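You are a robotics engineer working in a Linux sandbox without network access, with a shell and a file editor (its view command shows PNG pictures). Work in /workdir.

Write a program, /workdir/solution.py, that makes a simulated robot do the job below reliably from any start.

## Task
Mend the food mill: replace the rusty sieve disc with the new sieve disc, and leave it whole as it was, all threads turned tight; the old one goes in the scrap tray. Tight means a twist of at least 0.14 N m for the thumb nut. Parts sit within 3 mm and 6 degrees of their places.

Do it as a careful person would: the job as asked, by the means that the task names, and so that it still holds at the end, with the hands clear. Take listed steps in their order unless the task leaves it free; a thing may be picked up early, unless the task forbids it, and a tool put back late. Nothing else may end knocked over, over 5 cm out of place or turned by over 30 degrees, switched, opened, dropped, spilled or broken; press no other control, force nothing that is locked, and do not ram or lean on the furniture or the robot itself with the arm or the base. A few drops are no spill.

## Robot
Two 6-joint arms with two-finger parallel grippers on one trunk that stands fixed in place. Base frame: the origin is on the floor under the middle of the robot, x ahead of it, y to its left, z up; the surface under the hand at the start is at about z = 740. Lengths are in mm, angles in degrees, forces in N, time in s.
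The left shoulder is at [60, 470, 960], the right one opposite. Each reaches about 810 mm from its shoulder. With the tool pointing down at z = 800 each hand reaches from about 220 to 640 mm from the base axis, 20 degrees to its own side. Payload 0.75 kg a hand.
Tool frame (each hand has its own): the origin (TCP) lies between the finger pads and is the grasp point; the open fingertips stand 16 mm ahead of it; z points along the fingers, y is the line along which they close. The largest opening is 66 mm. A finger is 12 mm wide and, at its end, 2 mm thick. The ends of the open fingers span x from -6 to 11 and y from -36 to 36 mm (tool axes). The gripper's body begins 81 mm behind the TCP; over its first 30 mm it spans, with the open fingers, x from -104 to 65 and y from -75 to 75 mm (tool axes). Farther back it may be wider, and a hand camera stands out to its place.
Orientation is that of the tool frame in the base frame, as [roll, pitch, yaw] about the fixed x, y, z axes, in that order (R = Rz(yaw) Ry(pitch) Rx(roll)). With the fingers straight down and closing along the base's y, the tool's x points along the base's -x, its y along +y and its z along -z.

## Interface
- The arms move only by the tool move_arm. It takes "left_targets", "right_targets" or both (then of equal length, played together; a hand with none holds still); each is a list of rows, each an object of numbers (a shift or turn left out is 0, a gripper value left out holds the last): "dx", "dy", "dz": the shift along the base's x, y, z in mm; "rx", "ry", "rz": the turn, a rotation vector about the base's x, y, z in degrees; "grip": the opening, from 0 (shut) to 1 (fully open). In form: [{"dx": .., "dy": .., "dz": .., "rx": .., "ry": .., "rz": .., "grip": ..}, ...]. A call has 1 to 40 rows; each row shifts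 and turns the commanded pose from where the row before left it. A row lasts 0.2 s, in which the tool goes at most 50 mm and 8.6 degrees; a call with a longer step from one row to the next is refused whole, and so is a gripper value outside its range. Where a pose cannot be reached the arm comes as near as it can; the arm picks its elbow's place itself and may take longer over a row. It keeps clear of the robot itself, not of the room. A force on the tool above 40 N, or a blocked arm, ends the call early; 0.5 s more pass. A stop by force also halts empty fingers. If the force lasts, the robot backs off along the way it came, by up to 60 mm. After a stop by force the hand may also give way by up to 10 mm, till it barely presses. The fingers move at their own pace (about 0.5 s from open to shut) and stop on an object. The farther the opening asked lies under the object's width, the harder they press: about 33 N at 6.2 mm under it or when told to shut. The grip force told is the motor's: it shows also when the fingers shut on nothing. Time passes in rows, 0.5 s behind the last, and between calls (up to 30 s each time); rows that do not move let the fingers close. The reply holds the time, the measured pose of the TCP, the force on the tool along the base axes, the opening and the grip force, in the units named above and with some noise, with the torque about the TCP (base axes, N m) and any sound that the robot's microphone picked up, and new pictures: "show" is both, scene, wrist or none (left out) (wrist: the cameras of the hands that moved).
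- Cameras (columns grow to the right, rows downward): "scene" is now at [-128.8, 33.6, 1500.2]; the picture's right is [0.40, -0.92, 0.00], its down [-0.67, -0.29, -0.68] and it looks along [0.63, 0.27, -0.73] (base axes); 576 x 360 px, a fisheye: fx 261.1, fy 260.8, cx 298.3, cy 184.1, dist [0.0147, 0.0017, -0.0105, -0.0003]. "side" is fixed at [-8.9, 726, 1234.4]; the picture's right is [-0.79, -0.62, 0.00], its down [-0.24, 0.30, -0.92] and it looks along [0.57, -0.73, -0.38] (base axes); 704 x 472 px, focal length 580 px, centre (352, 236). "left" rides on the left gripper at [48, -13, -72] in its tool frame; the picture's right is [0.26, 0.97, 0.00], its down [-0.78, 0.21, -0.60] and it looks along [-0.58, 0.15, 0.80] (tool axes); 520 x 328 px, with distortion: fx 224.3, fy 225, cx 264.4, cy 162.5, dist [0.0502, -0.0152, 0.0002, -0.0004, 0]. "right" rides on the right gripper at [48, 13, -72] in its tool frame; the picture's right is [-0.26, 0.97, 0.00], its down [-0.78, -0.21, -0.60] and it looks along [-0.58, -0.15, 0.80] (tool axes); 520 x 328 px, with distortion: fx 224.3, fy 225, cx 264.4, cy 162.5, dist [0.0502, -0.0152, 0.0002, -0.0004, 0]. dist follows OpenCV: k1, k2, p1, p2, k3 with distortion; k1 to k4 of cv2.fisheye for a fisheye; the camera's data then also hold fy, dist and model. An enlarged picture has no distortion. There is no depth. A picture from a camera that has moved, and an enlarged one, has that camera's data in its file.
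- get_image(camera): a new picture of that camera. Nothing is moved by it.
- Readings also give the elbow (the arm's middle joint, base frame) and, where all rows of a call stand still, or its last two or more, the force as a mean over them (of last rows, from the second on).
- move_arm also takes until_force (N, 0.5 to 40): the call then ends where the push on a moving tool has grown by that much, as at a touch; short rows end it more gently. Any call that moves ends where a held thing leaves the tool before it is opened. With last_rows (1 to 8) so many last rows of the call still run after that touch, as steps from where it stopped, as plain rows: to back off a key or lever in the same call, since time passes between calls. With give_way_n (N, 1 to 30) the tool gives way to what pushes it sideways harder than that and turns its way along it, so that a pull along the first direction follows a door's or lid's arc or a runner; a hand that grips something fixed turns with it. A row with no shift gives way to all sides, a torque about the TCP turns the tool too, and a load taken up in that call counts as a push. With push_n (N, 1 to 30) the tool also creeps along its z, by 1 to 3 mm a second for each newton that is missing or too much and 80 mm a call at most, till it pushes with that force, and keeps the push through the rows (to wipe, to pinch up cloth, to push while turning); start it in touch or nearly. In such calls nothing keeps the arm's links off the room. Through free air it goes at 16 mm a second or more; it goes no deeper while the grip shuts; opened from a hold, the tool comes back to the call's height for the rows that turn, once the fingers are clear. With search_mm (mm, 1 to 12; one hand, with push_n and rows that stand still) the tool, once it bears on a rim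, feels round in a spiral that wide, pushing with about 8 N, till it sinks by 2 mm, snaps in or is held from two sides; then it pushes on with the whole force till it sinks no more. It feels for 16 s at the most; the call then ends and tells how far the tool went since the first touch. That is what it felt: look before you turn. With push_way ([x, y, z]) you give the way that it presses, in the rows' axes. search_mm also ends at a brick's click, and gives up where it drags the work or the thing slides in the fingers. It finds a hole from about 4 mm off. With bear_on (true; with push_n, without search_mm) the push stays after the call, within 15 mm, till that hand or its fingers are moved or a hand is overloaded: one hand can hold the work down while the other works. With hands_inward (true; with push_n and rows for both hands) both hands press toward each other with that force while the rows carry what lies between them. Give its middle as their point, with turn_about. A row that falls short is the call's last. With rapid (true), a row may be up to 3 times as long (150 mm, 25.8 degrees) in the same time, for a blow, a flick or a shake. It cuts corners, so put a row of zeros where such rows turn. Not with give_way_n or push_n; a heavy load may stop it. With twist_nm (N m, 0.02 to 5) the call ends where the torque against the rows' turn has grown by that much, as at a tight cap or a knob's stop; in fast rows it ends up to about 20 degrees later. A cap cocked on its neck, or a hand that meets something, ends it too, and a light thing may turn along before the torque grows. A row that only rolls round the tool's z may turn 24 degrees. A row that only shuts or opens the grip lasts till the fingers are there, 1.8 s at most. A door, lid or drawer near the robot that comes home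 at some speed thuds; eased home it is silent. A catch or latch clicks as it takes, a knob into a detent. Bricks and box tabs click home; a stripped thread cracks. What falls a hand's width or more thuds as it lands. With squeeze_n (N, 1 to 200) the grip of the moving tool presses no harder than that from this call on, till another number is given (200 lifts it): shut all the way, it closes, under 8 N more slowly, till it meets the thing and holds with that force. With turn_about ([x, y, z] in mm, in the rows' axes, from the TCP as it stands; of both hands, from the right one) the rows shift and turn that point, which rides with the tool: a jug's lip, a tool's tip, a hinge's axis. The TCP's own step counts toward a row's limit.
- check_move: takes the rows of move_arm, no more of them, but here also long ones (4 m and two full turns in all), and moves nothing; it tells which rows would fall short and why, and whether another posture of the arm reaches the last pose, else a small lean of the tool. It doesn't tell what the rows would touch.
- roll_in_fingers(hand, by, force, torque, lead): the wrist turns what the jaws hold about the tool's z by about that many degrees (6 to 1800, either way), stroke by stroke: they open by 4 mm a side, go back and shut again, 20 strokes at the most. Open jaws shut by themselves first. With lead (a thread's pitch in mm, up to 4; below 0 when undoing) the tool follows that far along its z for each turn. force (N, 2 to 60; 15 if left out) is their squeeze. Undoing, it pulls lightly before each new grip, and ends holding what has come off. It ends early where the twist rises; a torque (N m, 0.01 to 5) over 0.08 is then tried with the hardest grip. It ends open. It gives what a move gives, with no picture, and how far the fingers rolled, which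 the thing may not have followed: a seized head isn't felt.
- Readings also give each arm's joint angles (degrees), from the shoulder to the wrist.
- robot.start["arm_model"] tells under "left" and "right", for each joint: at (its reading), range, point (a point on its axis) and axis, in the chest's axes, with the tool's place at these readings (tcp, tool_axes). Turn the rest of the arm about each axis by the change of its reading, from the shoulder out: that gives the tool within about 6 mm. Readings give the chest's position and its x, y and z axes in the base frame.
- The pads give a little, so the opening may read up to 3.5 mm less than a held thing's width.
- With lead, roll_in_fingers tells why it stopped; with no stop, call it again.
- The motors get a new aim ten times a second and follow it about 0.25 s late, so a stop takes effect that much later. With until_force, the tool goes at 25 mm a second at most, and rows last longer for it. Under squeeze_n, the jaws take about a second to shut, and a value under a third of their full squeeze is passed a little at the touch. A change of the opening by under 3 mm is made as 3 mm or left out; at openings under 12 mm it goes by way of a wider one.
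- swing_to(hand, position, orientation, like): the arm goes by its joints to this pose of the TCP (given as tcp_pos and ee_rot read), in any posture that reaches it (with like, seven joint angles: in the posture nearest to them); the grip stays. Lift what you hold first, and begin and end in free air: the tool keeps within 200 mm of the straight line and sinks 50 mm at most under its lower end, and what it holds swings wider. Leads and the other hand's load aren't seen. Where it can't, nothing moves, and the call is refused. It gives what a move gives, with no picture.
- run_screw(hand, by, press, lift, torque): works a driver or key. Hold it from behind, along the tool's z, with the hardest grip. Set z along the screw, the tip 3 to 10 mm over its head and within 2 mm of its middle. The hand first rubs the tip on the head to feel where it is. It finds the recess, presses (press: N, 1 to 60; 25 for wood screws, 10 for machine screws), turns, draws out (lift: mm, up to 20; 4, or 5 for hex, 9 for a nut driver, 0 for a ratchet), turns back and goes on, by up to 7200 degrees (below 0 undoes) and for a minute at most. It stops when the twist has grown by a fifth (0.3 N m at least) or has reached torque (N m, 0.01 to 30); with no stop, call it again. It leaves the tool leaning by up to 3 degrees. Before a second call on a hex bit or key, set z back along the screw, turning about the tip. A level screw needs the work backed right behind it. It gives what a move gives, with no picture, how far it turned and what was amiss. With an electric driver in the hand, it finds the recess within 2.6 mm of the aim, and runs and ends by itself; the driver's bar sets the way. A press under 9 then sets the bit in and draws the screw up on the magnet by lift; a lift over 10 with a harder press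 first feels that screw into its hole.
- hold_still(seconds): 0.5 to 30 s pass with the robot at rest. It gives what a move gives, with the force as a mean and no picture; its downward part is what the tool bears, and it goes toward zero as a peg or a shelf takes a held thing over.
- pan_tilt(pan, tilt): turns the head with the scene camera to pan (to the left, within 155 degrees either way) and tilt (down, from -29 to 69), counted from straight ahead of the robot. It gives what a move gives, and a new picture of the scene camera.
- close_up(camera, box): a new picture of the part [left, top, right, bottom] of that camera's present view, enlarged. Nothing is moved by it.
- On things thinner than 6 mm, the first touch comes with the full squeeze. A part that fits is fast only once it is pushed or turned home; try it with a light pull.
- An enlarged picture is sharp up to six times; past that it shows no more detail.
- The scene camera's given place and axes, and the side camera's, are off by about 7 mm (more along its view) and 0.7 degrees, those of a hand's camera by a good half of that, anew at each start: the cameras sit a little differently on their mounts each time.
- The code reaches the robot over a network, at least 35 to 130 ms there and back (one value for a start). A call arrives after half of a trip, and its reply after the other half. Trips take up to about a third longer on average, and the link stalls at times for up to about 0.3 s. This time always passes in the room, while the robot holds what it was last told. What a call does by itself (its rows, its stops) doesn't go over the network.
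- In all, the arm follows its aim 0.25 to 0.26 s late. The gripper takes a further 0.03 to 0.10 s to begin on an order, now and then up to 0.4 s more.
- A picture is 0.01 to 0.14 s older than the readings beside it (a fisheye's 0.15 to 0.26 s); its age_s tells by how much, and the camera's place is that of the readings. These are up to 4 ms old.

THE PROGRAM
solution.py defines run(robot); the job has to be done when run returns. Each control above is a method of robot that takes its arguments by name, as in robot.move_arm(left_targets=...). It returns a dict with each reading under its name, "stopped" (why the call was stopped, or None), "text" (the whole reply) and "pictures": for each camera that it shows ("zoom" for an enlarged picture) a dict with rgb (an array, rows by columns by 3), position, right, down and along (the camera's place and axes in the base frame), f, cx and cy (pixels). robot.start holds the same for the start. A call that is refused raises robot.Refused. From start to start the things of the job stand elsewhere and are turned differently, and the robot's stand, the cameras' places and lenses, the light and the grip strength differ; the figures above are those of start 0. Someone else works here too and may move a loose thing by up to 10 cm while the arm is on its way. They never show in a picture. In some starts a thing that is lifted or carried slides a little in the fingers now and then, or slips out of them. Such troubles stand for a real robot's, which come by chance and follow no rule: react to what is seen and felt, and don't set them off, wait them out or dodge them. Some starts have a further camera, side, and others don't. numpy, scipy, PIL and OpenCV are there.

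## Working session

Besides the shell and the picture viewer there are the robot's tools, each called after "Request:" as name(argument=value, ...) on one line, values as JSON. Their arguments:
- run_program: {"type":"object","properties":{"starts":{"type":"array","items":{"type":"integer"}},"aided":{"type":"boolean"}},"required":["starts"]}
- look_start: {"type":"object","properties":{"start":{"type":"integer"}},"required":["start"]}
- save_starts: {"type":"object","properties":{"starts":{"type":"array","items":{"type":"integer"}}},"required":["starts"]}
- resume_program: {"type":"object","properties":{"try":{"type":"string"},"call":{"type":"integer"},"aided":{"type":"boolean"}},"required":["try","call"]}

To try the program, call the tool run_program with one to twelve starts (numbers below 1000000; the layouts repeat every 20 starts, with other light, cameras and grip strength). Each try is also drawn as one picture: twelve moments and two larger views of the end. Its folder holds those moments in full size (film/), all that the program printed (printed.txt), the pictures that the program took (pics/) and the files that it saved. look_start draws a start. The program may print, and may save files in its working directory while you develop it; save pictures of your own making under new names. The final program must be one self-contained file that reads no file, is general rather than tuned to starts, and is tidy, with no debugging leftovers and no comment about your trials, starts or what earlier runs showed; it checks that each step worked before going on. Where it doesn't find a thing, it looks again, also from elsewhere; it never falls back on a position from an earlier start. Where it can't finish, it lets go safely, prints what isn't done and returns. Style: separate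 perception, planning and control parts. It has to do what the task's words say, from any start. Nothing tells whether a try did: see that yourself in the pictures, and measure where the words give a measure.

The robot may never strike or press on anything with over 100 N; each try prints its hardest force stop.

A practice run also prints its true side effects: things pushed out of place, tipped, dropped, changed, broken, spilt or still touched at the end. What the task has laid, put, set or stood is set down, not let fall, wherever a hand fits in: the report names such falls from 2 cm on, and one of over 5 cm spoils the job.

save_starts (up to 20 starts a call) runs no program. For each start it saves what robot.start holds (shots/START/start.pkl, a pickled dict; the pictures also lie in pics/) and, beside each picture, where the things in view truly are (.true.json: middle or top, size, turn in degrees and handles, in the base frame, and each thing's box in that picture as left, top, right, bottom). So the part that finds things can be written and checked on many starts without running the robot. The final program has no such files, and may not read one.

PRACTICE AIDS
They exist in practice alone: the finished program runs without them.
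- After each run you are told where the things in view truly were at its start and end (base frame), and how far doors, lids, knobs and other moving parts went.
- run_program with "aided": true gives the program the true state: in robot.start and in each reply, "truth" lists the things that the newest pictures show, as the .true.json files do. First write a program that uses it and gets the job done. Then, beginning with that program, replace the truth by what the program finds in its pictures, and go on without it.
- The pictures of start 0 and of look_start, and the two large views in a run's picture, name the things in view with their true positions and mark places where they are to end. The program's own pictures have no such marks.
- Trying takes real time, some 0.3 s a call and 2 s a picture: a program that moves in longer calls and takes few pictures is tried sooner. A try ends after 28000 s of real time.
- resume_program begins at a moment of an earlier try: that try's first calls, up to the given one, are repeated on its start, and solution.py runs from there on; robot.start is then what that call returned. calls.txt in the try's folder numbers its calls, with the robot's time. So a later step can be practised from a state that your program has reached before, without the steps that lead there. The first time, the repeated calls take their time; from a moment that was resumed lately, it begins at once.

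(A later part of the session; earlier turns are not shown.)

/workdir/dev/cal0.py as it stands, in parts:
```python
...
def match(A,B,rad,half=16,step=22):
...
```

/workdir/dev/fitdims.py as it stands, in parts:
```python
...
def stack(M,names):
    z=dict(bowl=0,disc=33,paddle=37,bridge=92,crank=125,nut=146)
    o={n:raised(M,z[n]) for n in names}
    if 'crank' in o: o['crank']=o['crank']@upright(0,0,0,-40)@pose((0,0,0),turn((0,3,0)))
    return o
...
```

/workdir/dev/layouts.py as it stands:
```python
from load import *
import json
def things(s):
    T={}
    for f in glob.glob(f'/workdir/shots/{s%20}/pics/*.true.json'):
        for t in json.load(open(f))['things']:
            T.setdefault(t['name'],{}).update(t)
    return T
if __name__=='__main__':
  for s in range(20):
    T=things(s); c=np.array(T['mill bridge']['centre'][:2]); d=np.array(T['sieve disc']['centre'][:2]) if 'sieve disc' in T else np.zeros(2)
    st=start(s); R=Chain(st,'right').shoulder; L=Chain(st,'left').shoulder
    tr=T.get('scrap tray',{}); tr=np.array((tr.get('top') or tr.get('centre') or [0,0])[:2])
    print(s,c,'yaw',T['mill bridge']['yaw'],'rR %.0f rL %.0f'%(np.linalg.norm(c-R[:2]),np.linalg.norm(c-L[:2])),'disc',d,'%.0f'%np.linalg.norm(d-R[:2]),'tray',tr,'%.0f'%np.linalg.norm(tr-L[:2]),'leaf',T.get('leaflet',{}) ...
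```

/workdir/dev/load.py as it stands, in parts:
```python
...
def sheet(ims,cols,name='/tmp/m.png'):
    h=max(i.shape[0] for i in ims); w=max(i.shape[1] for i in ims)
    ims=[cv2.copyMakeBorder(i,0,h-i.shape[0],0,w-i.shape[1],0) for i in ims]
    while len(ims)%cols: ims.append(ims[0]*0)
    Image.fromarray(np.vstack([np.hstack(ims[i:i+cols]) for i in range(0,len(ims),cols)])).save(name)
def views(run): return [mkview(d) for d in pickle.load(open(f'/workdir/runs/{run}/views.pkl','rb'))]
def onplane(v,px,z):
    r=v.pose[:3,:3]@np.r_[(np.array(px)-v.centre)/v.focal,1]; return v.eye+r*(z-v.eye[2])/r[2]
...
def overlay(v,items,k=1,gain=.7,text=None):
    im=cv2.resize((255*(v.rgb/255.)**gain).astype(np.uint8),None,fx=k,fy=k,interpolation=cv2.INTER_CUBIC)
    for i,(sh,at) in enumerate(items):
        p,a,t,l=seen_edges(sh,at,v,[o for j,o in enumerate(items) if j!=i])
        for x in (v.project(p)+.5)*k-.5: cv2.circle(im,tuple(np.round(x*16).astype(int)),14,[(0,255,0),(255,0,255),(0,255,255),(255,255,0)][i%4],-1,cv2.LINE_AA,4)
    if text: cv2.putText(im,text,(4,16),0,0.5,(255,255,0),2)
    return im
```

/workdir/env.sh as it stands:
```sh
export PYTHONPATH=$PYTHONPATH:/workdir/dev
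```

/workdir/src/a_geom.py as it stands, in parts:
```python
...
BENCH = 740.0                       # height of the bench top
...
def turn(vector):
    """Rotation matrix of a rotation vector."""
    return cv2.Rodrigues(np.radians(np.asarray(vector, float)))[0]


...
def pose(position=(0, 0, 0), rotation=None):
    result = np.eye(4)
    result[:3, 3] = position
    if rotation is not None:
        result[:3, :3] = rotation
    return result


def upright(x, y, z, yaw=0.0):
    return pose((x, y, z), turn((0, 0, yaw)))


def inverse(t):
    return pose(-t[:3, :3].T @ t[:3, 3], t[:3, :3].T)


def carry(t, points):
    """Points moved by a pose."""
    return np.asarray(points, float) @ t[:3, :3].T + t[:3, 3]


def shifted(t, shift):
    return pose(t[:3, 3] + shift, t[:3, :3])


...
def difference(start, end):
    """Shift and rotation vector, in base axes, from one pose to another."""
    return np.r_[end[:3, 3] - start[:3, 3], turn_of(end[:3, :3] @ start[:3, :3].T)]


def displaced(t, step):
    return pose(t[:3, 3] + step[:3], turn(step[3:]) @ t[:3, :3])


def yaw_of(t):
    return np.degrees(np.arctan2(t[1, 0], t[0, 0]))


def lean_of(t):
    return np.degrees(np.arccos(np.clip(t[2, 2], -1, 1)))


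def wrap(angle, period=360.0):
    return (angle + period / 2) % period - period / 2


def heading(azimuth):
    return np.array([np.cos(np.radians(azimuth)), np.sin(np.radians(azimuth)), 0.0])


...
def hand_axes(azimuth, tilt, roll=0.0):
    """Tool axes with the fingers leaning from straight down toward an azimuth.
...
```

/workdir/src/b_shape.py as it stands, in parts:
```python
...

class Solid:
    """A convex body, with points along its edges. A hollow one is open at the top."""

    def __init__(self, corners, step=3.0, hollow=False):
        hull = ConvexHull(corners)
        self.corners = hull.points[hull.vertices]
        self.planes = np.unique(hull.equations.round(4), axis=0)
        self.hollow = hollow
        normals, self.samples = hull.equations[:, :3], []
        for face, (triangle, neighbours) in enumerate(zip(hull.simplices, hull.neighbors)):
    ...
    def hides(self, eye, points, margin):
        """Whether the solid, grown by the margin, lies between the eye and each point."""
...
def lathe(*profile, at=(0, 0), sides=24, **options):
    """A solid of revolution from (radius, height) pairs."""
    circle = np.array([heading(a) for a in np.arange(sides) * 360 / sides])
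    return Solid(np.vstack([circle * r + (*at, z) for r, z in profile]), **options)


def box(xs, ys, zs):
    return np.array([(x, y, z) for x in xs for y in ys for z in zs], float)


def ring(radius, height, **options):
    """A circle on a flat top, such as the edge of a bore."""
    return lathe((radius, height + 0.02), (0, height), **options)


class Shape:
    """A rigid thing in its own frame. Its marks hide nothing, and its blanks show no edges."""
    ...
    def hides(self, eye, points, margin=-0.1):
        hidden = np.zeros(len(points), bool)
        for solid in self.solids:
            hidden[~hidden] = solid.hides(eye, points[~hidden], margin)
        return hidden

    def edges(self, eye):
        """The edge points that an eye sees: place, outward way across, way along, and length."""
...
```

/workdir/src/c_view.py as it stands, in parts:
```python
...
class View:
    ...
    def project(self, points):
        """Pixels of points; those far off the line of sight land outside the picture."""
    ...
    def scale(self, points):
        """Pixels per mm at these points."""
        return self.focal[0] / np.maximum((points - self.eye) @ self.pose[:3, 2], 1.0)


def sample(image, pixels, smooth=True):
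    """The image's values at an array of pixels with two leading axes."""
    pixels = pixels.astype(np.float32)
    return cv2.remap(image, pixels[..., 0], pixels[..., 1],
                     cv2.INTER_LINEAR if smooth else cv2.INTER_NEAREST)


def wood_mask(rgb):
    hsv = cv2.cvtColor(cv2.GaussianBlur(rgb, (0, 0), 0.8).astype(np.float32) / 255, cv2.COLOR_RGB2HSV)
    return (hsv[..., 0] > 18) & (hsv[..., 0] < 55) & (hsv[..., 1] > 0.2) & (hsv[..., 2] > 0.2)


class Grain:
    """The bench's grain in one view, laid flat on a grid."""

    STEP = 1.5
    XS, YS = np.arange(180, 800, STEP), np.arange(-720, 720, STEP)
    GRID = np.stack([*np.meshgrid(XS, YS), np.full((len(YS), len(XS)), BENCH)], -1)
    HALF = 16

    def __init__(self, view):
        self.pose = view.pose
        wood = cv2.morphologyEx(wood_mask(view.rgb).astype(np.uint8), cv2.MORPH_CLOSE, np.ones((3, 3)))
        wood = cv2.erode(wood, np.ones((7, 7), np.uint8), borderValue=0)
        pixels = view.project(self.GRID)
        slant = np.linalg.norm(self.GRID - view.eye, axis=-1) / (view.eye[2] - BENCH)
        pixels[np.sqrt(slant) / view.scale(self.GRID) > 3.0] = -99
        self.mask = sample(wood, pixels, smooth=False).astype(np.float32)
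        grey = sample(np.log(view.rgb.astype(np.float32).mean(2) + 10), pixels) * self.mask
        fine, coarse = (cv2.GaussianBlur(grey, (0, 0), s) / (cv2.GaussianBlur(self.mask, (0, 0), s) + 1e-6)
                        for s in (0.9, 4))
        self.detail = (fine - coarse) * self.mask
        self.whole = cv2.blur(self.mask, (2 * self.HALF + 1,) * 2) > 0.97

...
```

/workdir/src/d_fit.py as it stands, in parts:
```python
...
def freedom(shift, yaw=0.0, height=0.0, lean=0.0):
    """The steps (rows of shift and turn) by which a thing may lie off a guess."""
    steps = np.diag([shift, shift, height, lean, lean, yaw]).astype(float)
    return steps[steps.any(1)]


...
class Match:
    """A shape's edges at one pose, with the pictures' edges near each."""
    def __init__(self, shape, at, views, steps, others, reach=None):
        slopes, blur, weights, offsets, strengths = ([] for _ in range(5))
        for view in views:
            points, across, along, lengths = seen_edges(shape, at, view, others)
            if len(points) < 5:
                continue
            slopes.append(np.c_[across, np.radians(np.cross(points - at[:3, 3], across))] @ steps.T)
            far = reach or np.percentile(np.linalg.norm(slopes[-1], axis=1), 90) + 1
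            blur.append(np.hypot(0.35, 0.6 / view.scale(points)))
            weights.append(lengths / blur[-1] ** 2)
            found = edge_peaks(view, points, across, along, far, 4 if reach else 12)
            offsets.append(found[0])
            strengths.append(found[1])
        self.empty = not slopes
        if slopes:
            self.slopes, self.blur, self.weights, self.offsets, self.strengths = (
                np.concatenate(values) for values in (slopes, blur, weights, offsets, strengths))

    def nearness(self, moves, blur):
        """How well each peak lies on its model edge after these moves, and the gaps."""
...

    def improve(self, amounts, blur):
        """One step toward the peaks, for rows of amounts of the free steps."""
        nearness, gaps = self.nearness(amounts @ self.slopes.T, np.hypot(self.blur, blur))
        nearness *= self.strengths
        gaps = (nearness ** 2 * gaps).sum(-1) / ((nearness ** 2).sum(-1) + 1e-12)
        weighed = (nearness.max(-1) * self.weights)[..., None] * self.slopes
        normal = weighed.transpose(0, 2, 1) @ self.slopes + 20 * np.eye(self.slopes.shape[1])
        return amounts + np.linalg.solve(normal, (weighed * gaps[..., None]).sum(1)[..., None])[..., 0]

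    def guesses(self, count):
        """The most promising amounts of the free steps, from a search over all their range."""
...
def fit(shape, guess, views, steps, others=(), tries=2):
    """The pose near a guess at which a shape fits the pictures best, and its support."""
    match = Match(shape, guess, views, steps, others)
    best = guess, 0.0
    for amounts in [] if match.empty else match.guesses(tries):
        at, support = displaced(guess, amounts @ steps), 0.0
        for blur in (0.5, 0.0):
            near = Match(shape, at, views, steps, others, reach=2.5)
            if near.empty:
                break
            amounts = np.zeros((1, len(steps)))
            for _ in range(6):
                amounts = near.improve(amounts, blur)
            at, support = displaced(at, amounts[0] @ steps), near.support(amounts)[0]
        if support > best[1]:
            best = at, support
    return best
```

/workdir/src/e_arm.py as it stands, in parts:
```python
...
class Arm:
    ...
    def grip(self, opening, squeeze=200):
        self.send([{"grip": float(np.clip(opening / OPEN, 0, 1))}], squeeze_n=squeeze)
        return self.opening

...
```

View /tmp/m.png

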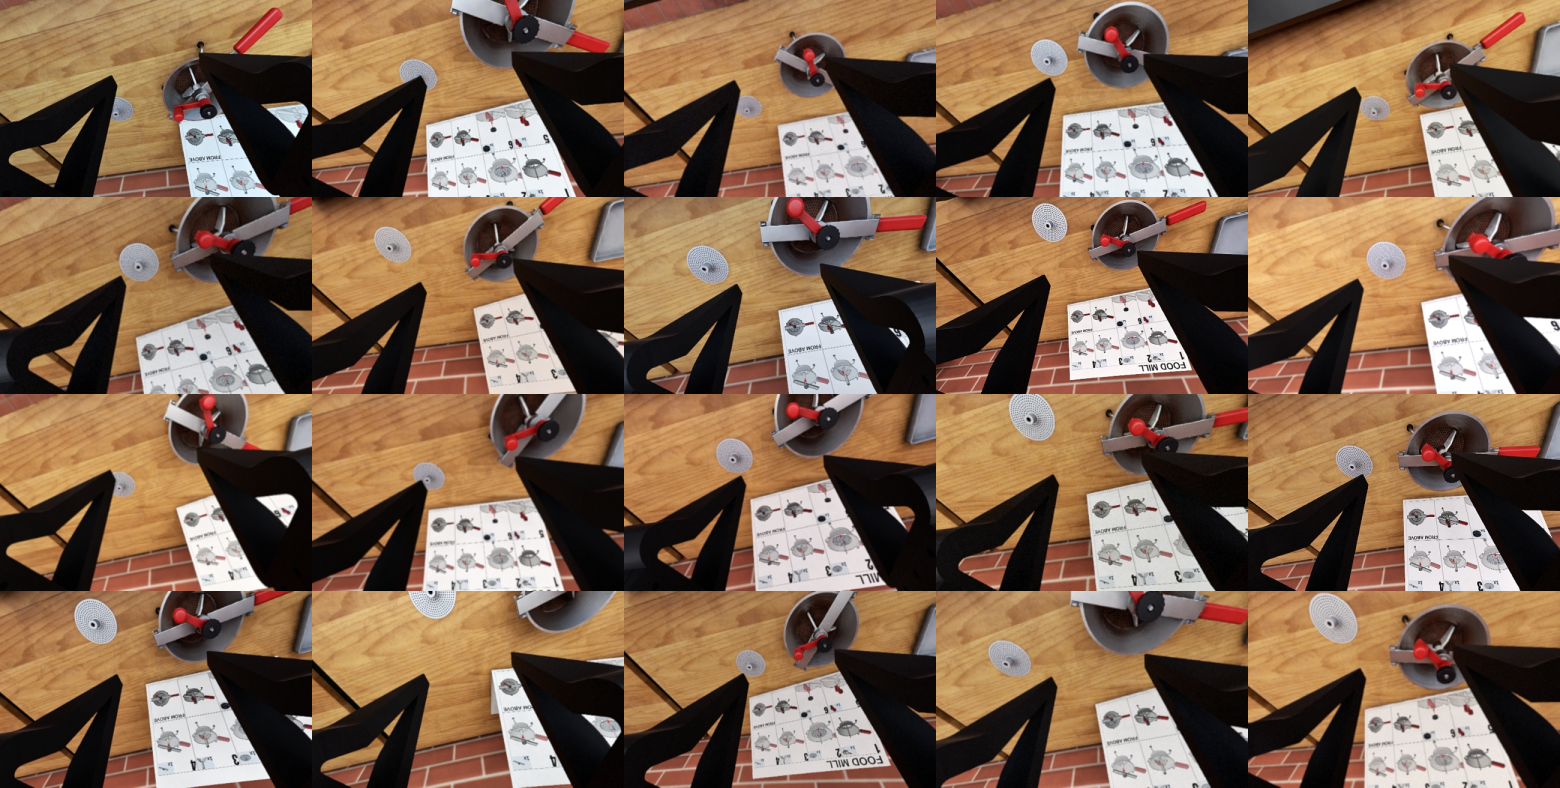

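```bash
cd /workdir && . env.sh && cat >> src/b_shape.py <<'E'


def bowl_shape():
    peg = np.vstack([box((89.5, 99), (13.6, 19.5), (92, 100.2)), box((92.5, 96), (15.6, 17.5), (103.3,))])
    handle = np.vstack([box((-193, -111), (-11.2, 11.2), (68, 79)), box((-190, -114), (-8.2, 8.2), (65, 82))])
    return Shape(lathe((4, 30), (4, SHOULDER), sides=16),
                 lathe((2.8, SHOULDER), (2.8, TIP - 0.9), (2.05, TIP), sides=16),
                 Solid(handle, 5), *[Solid(peg * (x, y, 1), 5) for x in (1, -1) for y in (1, -1)],
                 *[lathe((7.6, 0), (7.6, 7.3), at=88 * heading(a)[:2], sides=12) for a in (90, 210, 330)],
                 marks=[ring(radius, RIM, sides=72, step=9) for radius in (83.85, 88.55)],
                 blanks=[lathe((53, 26), (88.4, RIM), sides=36, step=8, hollow=True),
                         *[Solid(box((88 * x, 102 * x), (-20, 20), (88, RIM))) for x in (1, -1)],
                         *[Solid(box((55, 91), (-3, 3), (4, 30)) @ turn((0, 0, -a)), 8) for a in (90, 210, 330)]])


def tray_shape():
    def square(half, corner, *heights):
        return np.vstack([box((-half, half), (corner - half, half - corner), heights),
                          box((corner - half, half - corner), (-half, half), heights)])
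    return Shape(Solid(np.vstack([square(73, 8, 0), square(75, 8, 25)]), 6, hollow=True),
                 marks=[Solid(square(71, 6, 25, 25.02), 6)])


def disc_shape():
    return Shape(lathe((53.1, 0), (53.1, 3.1), sides=48, step=8), lathe((10.1, 3.1), (10.1, 26.3)),
                 marks=[ring(5, 26.3)])


def paddle_shape():
    blade = np.vstack([box((12.6, 51), (-2, 2), (0.5, 10.1)), box((12.6, 26.5), (-2, 2), (29.2,))])
    return Shape(lathe((9.1, 22.7), (9.1, 87.7)), *[Solid(blade @ turn((0, 0, a))) for a in (0, 120, 240)],
                 marks=[ring(5.1, 87.7)])


def bridge_shape():
    return Shape(lathe((15.95, 0), (15.95, 21.9)),
                 *[Solid(box((14.5 * x, 100.6 * x), (-12.75, 12.75), (0.5, 6)), 5) for x in (1, -1)],
                 marks=[ring(10, 21.9)])


def crank_shape():
    return Shape(lathe((11.8, 0), (11.8, 20.5)), Solid(box((10, 65.5), (-6.6, 6.6), (0.6, 5.1))),
                 lathe((6.5, 5.1), (10.8, 17.2), (10.8, 34), (9.6, 36.8), (7.5, 38), at=(57, 0)),
                 marks=[ring(4.8, 20.5)])


def nut_shape():
    return Shape(lathe((14.95, 5.6), (14.95, 15.7)), lathe((8.8, 0), (8.8, 5.6)), marks=[ring(3.7, 15.7)])


class Thing:
    """Something of the job: what it is like, and where it was last seen.

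    Its frame lies on its axis at its foot. It looks the same after a turn by its period (0: any
    turn). A part of the mill has a seat (the height of its foot in the mill), and a hub of some
    width that the pads take at the height of its grip.
    """

    def __init__(self, name, shape, colour, period, seat=None, grip=None, width=None):
        self.name, self.shape, self.colour, self.period = name, shape, colour, period
        self.seat, self.grip, self.width = seat, grip, width
        self.pose = None
        self.in_mill = False
        self.yaw_in_mill = 0.0

    @property
    def placed(self):
        return self.shape, self.pose

    @property
    def radius(self):
        return np.linalg.norm(self.shape.corners[:, :2], axis=1).max()

    @property
    def outline(self):
        return carry(self.pose, self.shape.corners)
E
python3 - <<'E'
s=open('src/b_shape.py').read()
s=s.replace("class Solid:\n","RIM, SHOULDER, TIP = 92.0, 145.5, 162.8     # the bowl's rim; where the spindle's thread begins and ends\n\n\nclass Solid:\n",1)
open('src/b_shape.py','w').write(s)
s=open('src/c_view.py').read()
old=s[s.index("def wood_mask"):s.index("class Grain")]
new='''def colour_mask(view, colour):
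    """The pixels that show bare wood, or that could show a thing of this colour."""
    levels = np.log(cv2.GaussianBlur(view.rgb, (0, 0), 0.8).astype(np.float32) + 4)
    redness, yellowness = levels[..., 0] - levels[..., 1], levels[..., 1] - levels[..., 2]
    dark = levels.max(2) < np.log(50)
    wood = (yellowness > 0.25) & (yellowness > 0.9 * redness) & (redness > 0.05) & ~dark
    return {"wood": wood, "any": ~wood, "steel": ~wood & (redness < 0.4) & ~dark,
            "red": redness > 0.85, "rust": ~wood & (redness > 0.2), "black": (levels.max(2) < np.log(85)) & (redness < 0.3)}[colour]


'''
s=s.replace(old,new).replace("wood_mask(view.rgb).astype","colour_mask(view, \"wood\").astype")
open('src/c_view.py','w').write(s)
E
cat >> src/d_fit.py <<'E'


def scan(thing, views, rests, spots, spacing, count):
    """The poses, of all rests at all spots, at which a thing's outline best frames its colour."""
    masks = [cv2.GaussianBlur(colour_mask(view, thing.colour).astype(np.float32), (0, 0),
                              0.4 * spacing * view.scale(spots.mean(0))) for view in views]
    tiles = np.unique(spots[:, :2] // 160, axis=0, return_inverse=True)[1].ravel()
    found = []
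    for tile in (spots[tiles == index] for index in range(tiles.max() + 1)):
        middle = tile.mean(0)
        for rest in rests:
            at, scores = shifted(rest, middle), np.zeros(len(tile))
            for view, mask in zip(views, masks):
                eye = carry(inverse(at), view.eye)
                points, across, _, lengths = thing.shape.edges(eye)
                outer = ~thing.shape.hides(eye, eye + 2 * (points + 0.7 * spacing * across - eye))
                sums = np.cumsum(lengths * outer)
                picks = np.searchsorted(sums, (np.arange(48) + 0.5) / 48 * sums[-1])
                for sign in (1, -1):
                    probes = carry(at, points[picks] - sign * 0.7 * spacing * across[picks])
                    pixels = view.project(probes + (tile - middle)[:, None])
                    scores += sign * sample(mask, pixels).mean(1) / len(views)
            found.append((scores.max(), shifted(rest, tile[scores.argmax()])))
    found.sort(key=lambda entry: -entry[0])
    chosen = []
    for score, at in found:
        if score > max(0.15, 0.5 * found[0][0]) and len(chosen) < count and not any(
                alike(thing, at, other, 3 * spacing, 20) for other in chosen):
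            chosen.append(at)
    return chosen


def alike(thing, first, second, shift, angle):
    """Whether two poses of a thing differ by less than this, its symmetry aside."""
    between = inverse(first) @ second
    twist = abs(wrap(yaw_of(between), thing.period)) if thing.period else 0.0
    return np.linalg.norm(between[:3, 3]) < shift and max(lean_of(between), twist) < angle


def grid(low, high, spacing, height=BENCH):
    xs, ys = (np.arange(a, b + 1e-6, spacing) for a, b in zip(low[:2], high[:2]))
    return np.stack(np.meshgrid(xs, ys, [height]), -1).reshape(-1, 3)
E
cat > dev/t_scan.py <<'E'
from load import *
v=views('019_start0')[1]
def T():
    return dict(bowl=Thing('bowl',bowl_shape(),'any',360),tray=Thing('tray',tray_shape(),'steel',90),disc=Thing('disc',disc_shape(),'steel',0))
items=[]
for n,th in T().items():
    t=time.time(); sp={'bowl':10,'tray':8,'disc':8}[n]
    rests=[upright(0,0,0,a) for a in np.arange(0,max(th.period,1),8)]
    c=scan(th,[v],rests,grid((230,-620),(760,620),sp),sp,4); t1=time.time()
    r=[fit(th.shape,a,[v],freedom(12,6 if th.period else 0,8)) for a in c]
    for a,(b,s) in zip(c,r): print(n,a[:3,3],yaw_of(a),'->',b[:3,3],'%.1f %.2f'%(yaw_of(b),s))
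    print('%.1f %.1f'%(t1-t,time.time()-t1)); items.append((th.shape,max(r,key=lambda x:x[1])[0]))
m=np.dstack([colour_mask(v,c) for c in('red','steel','black')]).astype(np.uint8)*255; m[colour_mask(v,'wood')]=(90,70,0)
sheet([overlay(v,items,3)[500:1250,200:1700],cv2.resize(m,None,fx=3,fy=3)[500:1250,200:1700]],1)
E
python3 dev/t_scan.py; grep -n -i "stopp\|left the\|slip" runs/017_start0/calls.txt | head -5; head -5 runs/017_start0/calls.txt | cut -c1-300
```

```text
bowl [470. -90. 740.] -48.000000000000036 -> [463.81 -87.76 749.11] -47.5 0.39
bowl [470. -90. 740.] 128.0 -> [464.06 -87.88 748.96] 132.7 0.27
bowl [470. -90. 740.] 176.0 -> [468.94 -87.73 743.1 ] 179.4 0.27
bowl [470. -90. 740.] -152.0 -> [465.57 -87.84 747.24] -157.8 0.26
7.0 0.3
tray [526. 292. 740.] 0.0 -> [502.38 277.93 767.62] 0.7 0.42
0.9 0.0
disc [ 542. -348.  740.] 0.0 -> [ 528.52 -342.84  754.81] 0.0 0.59
disc [502. 268. 740.] 0.0 -> [504.34 277.   726.4 ] 0.0 0.21
0.1 0.0
1 1.8 s swing_to
2 3.3 s swing_to
3 8.9 s move_arm
4 9.9 s move_arm
5 12.2 s move_arm
```

View /tmp/m.png

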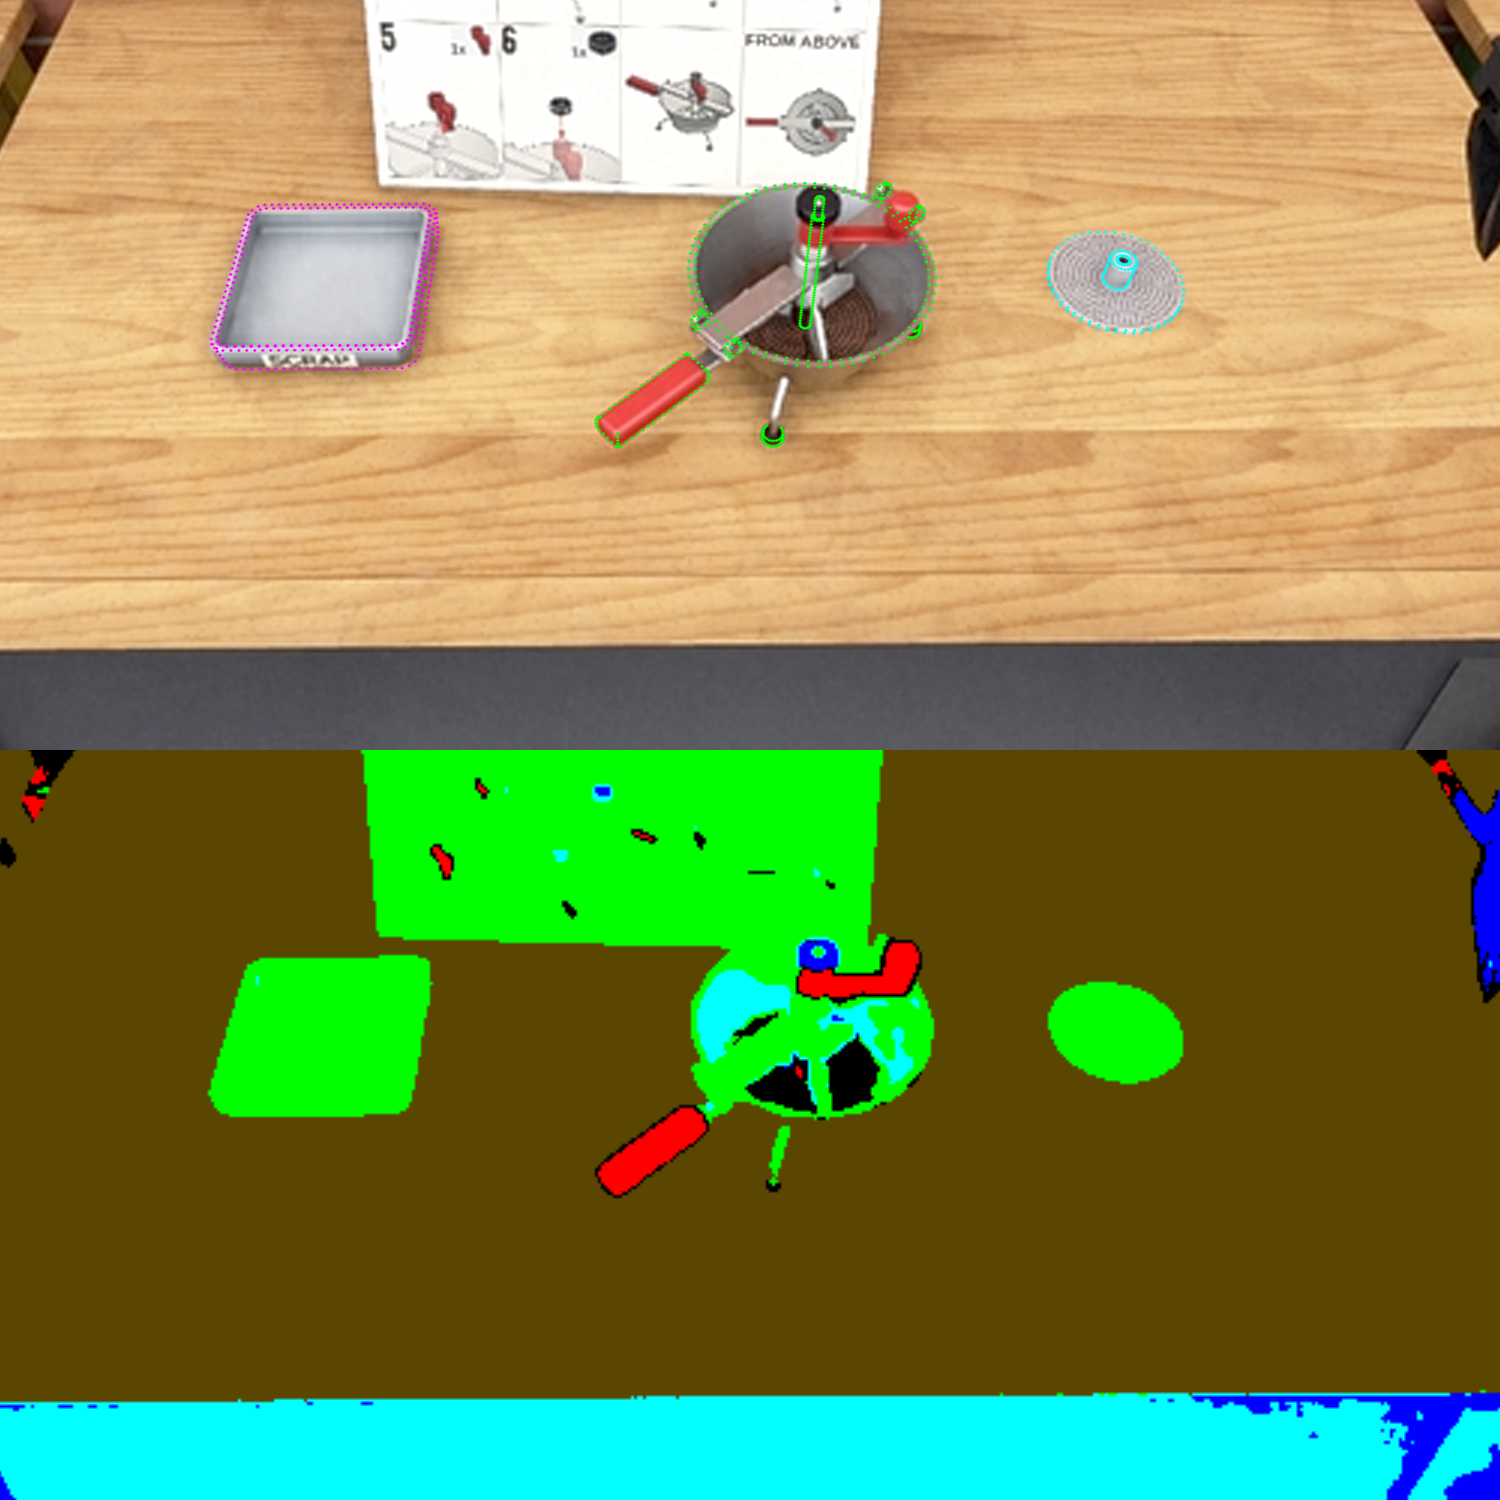

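```bash
cd /workdir && . env.sh && python3 - <<'E'
s=open('src/d_fit.py').read()
s=s.replace('''                np.concatenate(values) for values in (slopes, blur, weights, offsets, strengths))
''','''                np.concatenate(values) for values in (slopes, blur, weights, offsets, strengths))
            self.weights *= 8 / (self.weights @ self.blur ** 2)
''')
s=s.replace('''    def improve(self, amounts, blur):
        """One step toward the peaks, for rows of amounts of the free steps."""''','''    def improve(self, amounts, blur, taken=0.0):
        """One step toward the peaks, for rows of amounts of the free steps beyond those taken."""''')
s=s.replace('''self.slopes + 20 * np.eye(self.slopes.shape[1])
        return amounts + np.linalg.solve(normal, (weighed * gaps[..., None]).sum(1)[..., None])[..., 0]''','''self.slopes + 2 * np.eye(self.slopes.shape[1])
        pull = (weighed * gaps[..., None]).sum(1) - 2 * (amounts + taken)
        return amounts + np.linalg.solve(normal, pull[..., None])[..., 0]''')
old=s[s.index("    for amounts in [] if match.empty"):s.index("        if support > best[1]")]
new='''    for taken in [] if match.empty else match.guesses(tries):
        at, support = displaced(guess, taken @ steps), 0.0
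        for blur in (0.5, 0.0):
            near = Match(shape, at, views, steps, others, reach=2.5)
            if near.empty:
                break
            amounts = np.zeros((1, len(steps)))
            for _ in range(6):
                amounts = near.improve(amounts, blur, taken)
            taken = taken + amounts[0]
            at, support = displaced(at, amounts[0] @ steps), near.support(amounts)[0]
'''
s=s.replace(old,new)
old=s[s.index("        middle = tile.mean(0)\n        for rest in rests:"):s.index("            for view, mask in zip(views, masks):")]
new='''        middle = tile.mean(0)
        for rest in rests:
            at, core = shifted(rest, middle), carry(rest, (0, 0, 0.45 * thing.height)) + tile[None]
            likely = tile[sum(sample(mask, view.project(core))[0] for view, mask in zip(views, masks)) > 0.15]
            if not len(likely):
                continue
            scores = np.zeros(len(likely))
'''
s=s.replace(old,new).replace("(tile - middle)[:, None]","(likely - middle)[:, None]").replace("tile[scores.argmax()]","likely[scores.argmax()]")
open('src/d_fit.py','w').write(s)
s=open('src/b_shape.py').read()
s=s.replace('''        self.pose = None
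        self.in_mill''','''        self.height = shape.corners[:, 2].max()
        self.radius = np.linalg.norm(shape.corners[:, :2], axis=1).max()
        self.pose = None
        self.in_mill''').replace('''    @property
    def radius(self):
        return np.linalg.norm(self.shape.corners[:, :2], axis=1).max()

''','')
open('src/b_shape.py','w').write(s)
E
sed -i 's/if th.period else 0,8)/if th.period else 0)/' dev/t_scan.py; python3 dev/t_scan.py
cat > dev/t_fit.py <<'E'
from load import *
v15=views('015_start0'); v16=views('016_start0'); v17=views('017_start0')
S=dict(bowl=bowl_shape(),disc=disc_shape(),paddle=paddle_shape(),bridge=bridge_shape(),crank=crank_shape(),nut=nut_shape())
def inhand(v,grip,tilt,yaw,pad=10):
    return v.hand@pose((0,0,pad))@inverse(pose((0,0,grip),hand_axes(40-yaw,tilt)))
cases=[('crank',v15[7],inhand(v15[7],16,24,-92)),('crank',v15[9],inhand(v15[9],16,24,-92)),('crank',v17[14],inhand(v17[14],15,24,-90)),
('bridge',v16[2],inhand(v16[2],17,24,-54)),('bridge',v17[12],inhand(v17[12],16,24,-54)),('paddle',v16[12],inhand(v16[12],80,24,-54)),('paddle',v17[9],inhand(v17[9],80,24,-54)),
('disc',v17[2],inhand(v17[2],21,24,0)),('disc',v17[3],inhand(v17[3],21,24,0)),('disc',v17[6],inhand(v17[6],21,24,0)),('nut',v17[17],inhand(v17[17],19.5,0,0,0)),('nut',v17[18],inhand(v17[18],19.5,0,0,0))]
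rng=np.random.default_rng(0); ims=[]
for n,v,g in cases:
    h=v.hand[:3,:3]; z=np.zeros(3)
    st=np.array([np.r_[h[:,0]*6,z],np.r_[h[:,1]*1,z],np.r_[h[:,2]*6,z],np.r_[z,h[:,1]*12],np.r_[z,h[:,0]*2]]+([np.r_[z,g[:3,2]*10]] if n not in('disc','nut') else []))
    gz={'paddle':80,'disc':21,'bridge':16,'crank':15,'nut':10}[n]
    st[:,:3]+=np.radians(np.cross(st[:,3:],-gz*g[:3,2]))
    t=time.time(); ref,s=fit(S[n],g,[v],st); t=time.time()-t; out=[]
    for k in range(12):
        a,s2=fit(S[n],displaced(ref,rng.uniform(-.7,.7,len(st))@st),[v],st); out.append(np.r_[np.linalg.norm(a[:3,3]-ref[:3,3]),lean_of(inverse(a)@ref),s2])
    out=np.array(out); print(n,'%.2f %.2fs'%(s,t),difference(g,ref),'err med',np.median(out,0),'max',out.max(0)[:2],'bad',(out[:,0]>1.2).sum())
    ims.append(overlay(v,[(S[n],ref)],1,.55))
sheet(ims,3)
E
python3 dev/t_fit.py
```

```text
bowl [470. -90. 740.] -48.000000000000036 -> [471.06 -88.13 740.  ] -47.6 0.38
bowl [470. -90. 740.] 128.0 -> [471.17 -88.08 740.  ] 127.9 0.25
bowl [470. -90. 740.] 176.0 -> [471.35 -88.02 740.  ] 176.3 0.26
bowl [470. -90. 740.] -152.0 -> [471.25 -87.92 740.  ] -151.7 0.24
3.3 0.3
tray [526. 292. 740.] 0.0 -> [525.48 291.68 740.  ] 1.0 0.35
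0.3 0.0
disc [ 542. -348.  740.] 0.0 -> [ 541.44 -349.54  740.  ] 0.0 0.53
disc [502. 268. 740.] 0.0 -> [495.5  272.33 740.  ] 0.0 0.20
0.1 0.0
crank 0.71 0.03s [-2.02 -1.94 -0.49  1.19 -0.96  0.75] err med [0.25 0.75 0.7 ] max [1.18 1.09] bad 0
crank 0.70 0.03s [-1.96 -2.04 -0.83  0.95 -0.85  0.79] err med [0.54 0.89 0.7 ] max [2.72 1.3 ] bad 1
crank 0.71 0.03s [ 2.58  1.92 -1.27 -0.38  0.41 -1.57] err med [0.44 0.64 0.72] max [1.   1.32] bad 0
bridge 0.66 0.04s [-2.86 -2.47 -0.7   0.51 -0.72 -0.47] err med [0.5  0.61 0.66] max [2.11 1.33] bad 3
bridge 0.67 0.03s [ 0.77  0.43 -1.08  0.03 -0.62 -0.43] err med [0.59 0.69 0.66] max [1.84 3.33] bad 1
paddle 0.54 0.05s [-2.57 -1.61 -0.01 -0.11  0.64  0.01] err med [0.84 0.73 0.55] max [1.93 1.48] bad 4
paddle 0.61 0.04s [ 0.68  0.44 -0.29  0.   -0.13 -0.1 ] err med [0.47 0.22 0.6 ] max [0.92 0.43] bad 0
disc 0.50 0.02s [-0.15 -0.13 -1.33 -1.5   1.9   0.04] err med [0.65 2.13 0.49] max [1.33 3.11] bad 1
disc 0.59 0.03s [-0.18 -0.18 -1.45 -0.47  0.64  0.02] err med [0.16 0.32 0.58] max [0.27 0.55] bad 0
disc 0.59 0.03s [ 0.83  0.85 -1.23 -0.87  1.43  0.11] err med [0.18 0.54 0.56] max [0.62 2.36] bad 0
nut 0.64 0.02s [ 1.41  1.22  0.34  0.45 -0.61  0.01] err med [0.88 1.18 0.62] max [1.55 1.76] bad 4
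nut 0.58 0.02s [-0.45  0.12  1.77 -0.09 -3.69  0.24] err med [0.79 0.95 0.58] max [1.55 2.22] bad 4
```

View /tmp/m.png

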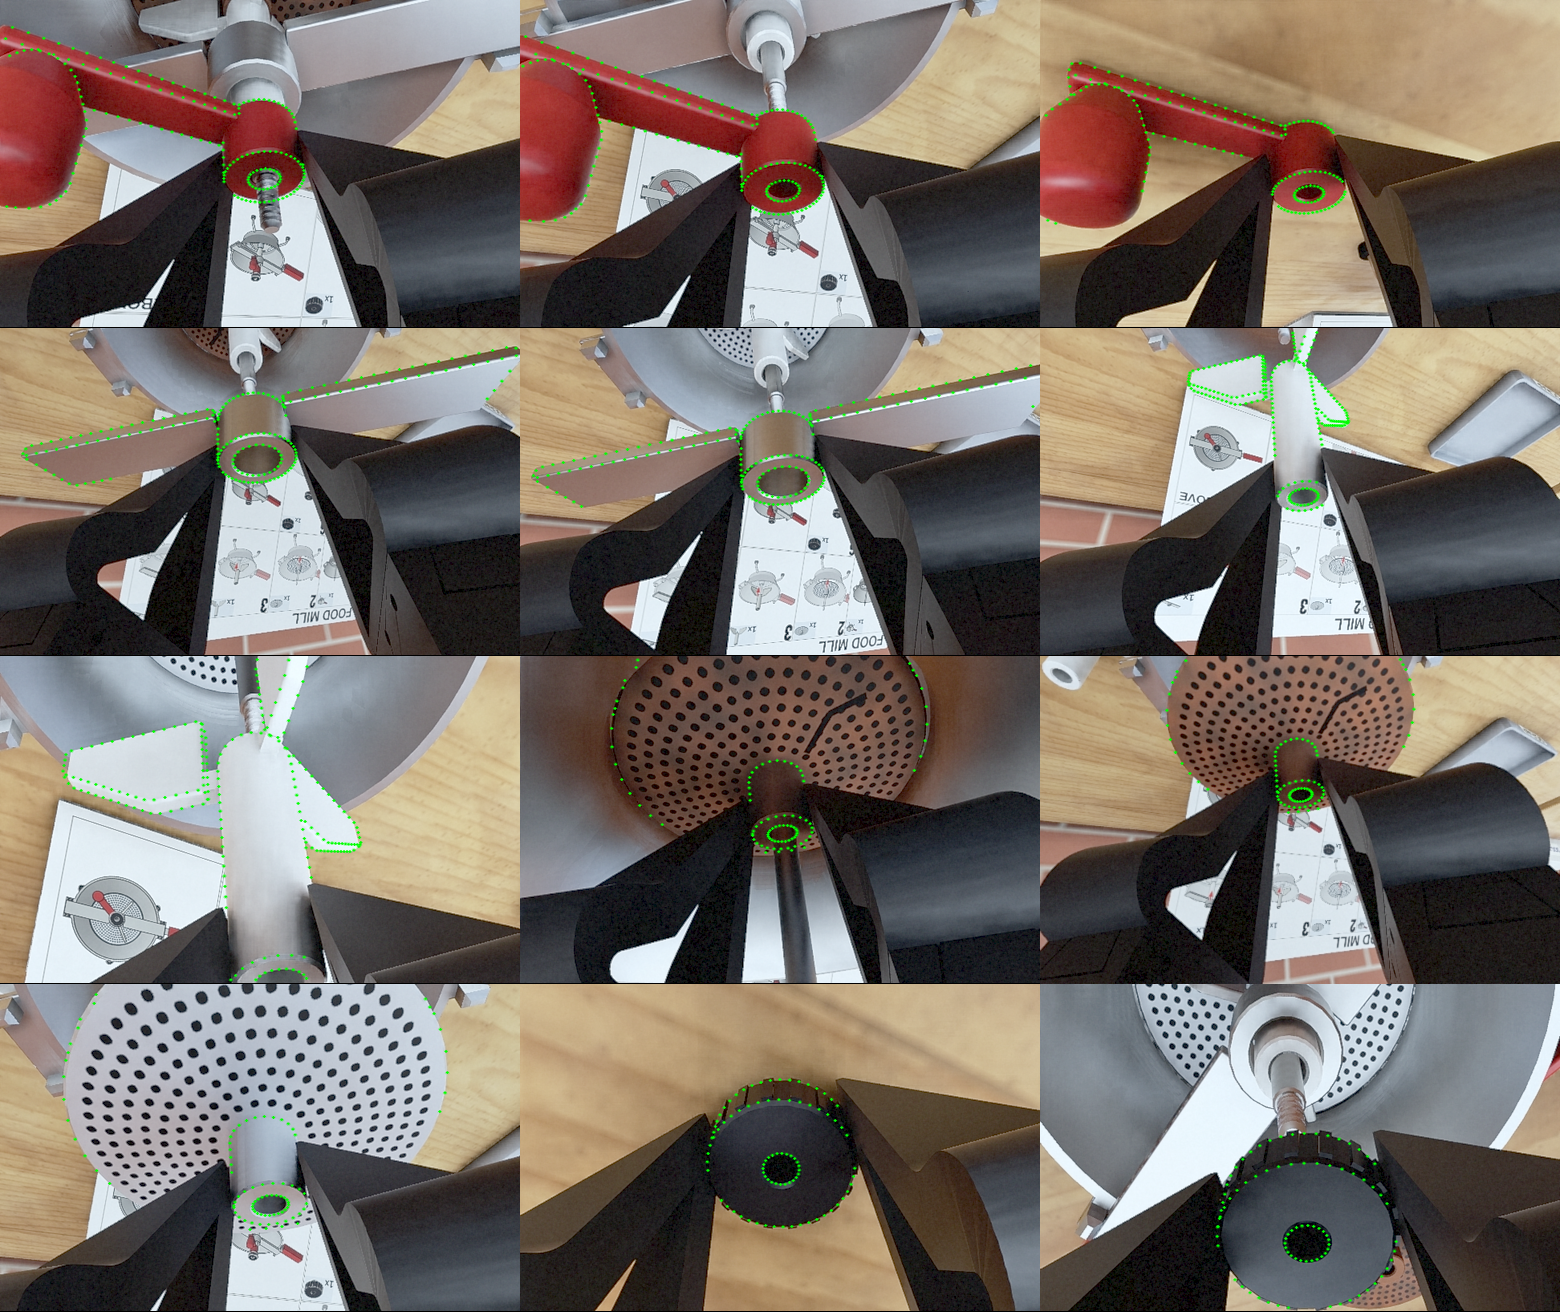

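```bash
cd /workdir && . env.sh && python3 - <<'E'
from layouts import *
for s in (1,3,7,9,12,15,16): print(things(s).get('leaflet'))
v=views('019_start0')[1]
F=upright(734,58,740,-93)
for px,z in (((381/3+200/3,185/3+500/3),740),((868/3+200/3,195/3+500/3),740)): print(carry(inverse(F),onplane(v,px,z)))
for px in ((186,103),(364,106)): print([carry(inverse(F),onplane(v,px,z)) for z in (1006,)])
print([onplane(v,px,740) for px in ((66,213),(566,213),(40,260),(300,381),(300,163))])
E
```

```text
{'name': 'leaflet', 'centre': [735.0, -155.0, 873.0], 'size': [420.0, 193.0, 265.0], 'yaw': -83.0, 'tilt': 0, 'foot_top_z': [740.0, 1005.0], 'box': [-4, 191, 196, 332]}
{'name': 'leaflet', 'centre': [687.0, -173.0, 873.0], 'size': [420.0, 193.0, 265.0], 'yaw': -91.0, 'tilt': 0, 'foot_top_z': [740.0, 1005.0], 'box': [-4, 188, 224, 332]}
{'name': 'leaflet', 'centre': [690.0, -67.0, 873.0], 'size': [420.0, 193.0, 265.0], 'yaw': -90.0, 'tilt': 0, 'foot_top_z': [740.0, 1005.0], 'box': [-4, 175, 286, 332]}
{'name': 'leaflet', 'centre': [664.0, 68.0, 873.0], 'size': [420.0, 193.0, 265.0], 'yaw': -85.0, 'tilt': 0, 'foot_top_z': [740.0, 1005.0], 'box': [63, 149, 281, 316]}
{'name': 'leaflet', 'centre': [659.0, -172.0, 873.0], 'size': [420.0, 193.0, 265.0], 'yaw': -88.0, 'tilt': 0, 'foot_top_z': [740.0, 1005.0], 'box': [9, 166, 214, 332]}
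{'name': 'leaflet', 'centre': [628.0, -137.0, 873.0], 'size': [420.0, 193.0, 265.0], 'yaw': -94.0, 'tilt': 0, 'foot_top_z': [740.0, 1005.0], 'box': [-4, 93, 236, 332]}
{'name': 'leaflet', 'centre': [713.0, -160.0, 873.0], 'size': [420.0, 193.0, 265.0], 'yaw': -101.0, 'tilt': 0, 'foot_top_z': [740.0, 1005.0], 'box': [6, 188, 244, 332]}
[-207.43  -92.54   -0.  ]
[219.63 -81.55   0.  ]
[array([-202.78,   50.25,  266.  ])]
[array([212.13,  59.43, 266.  ])]
[array([711.18, 627.55, 740.  ]), array([ 714.61, -736.34,  740.  ]), array([540.06, 631.97, 740.  ]), array([221.28,  -8.43, 740.  ]), array([939.15, -11.83, 740.  ])]
```

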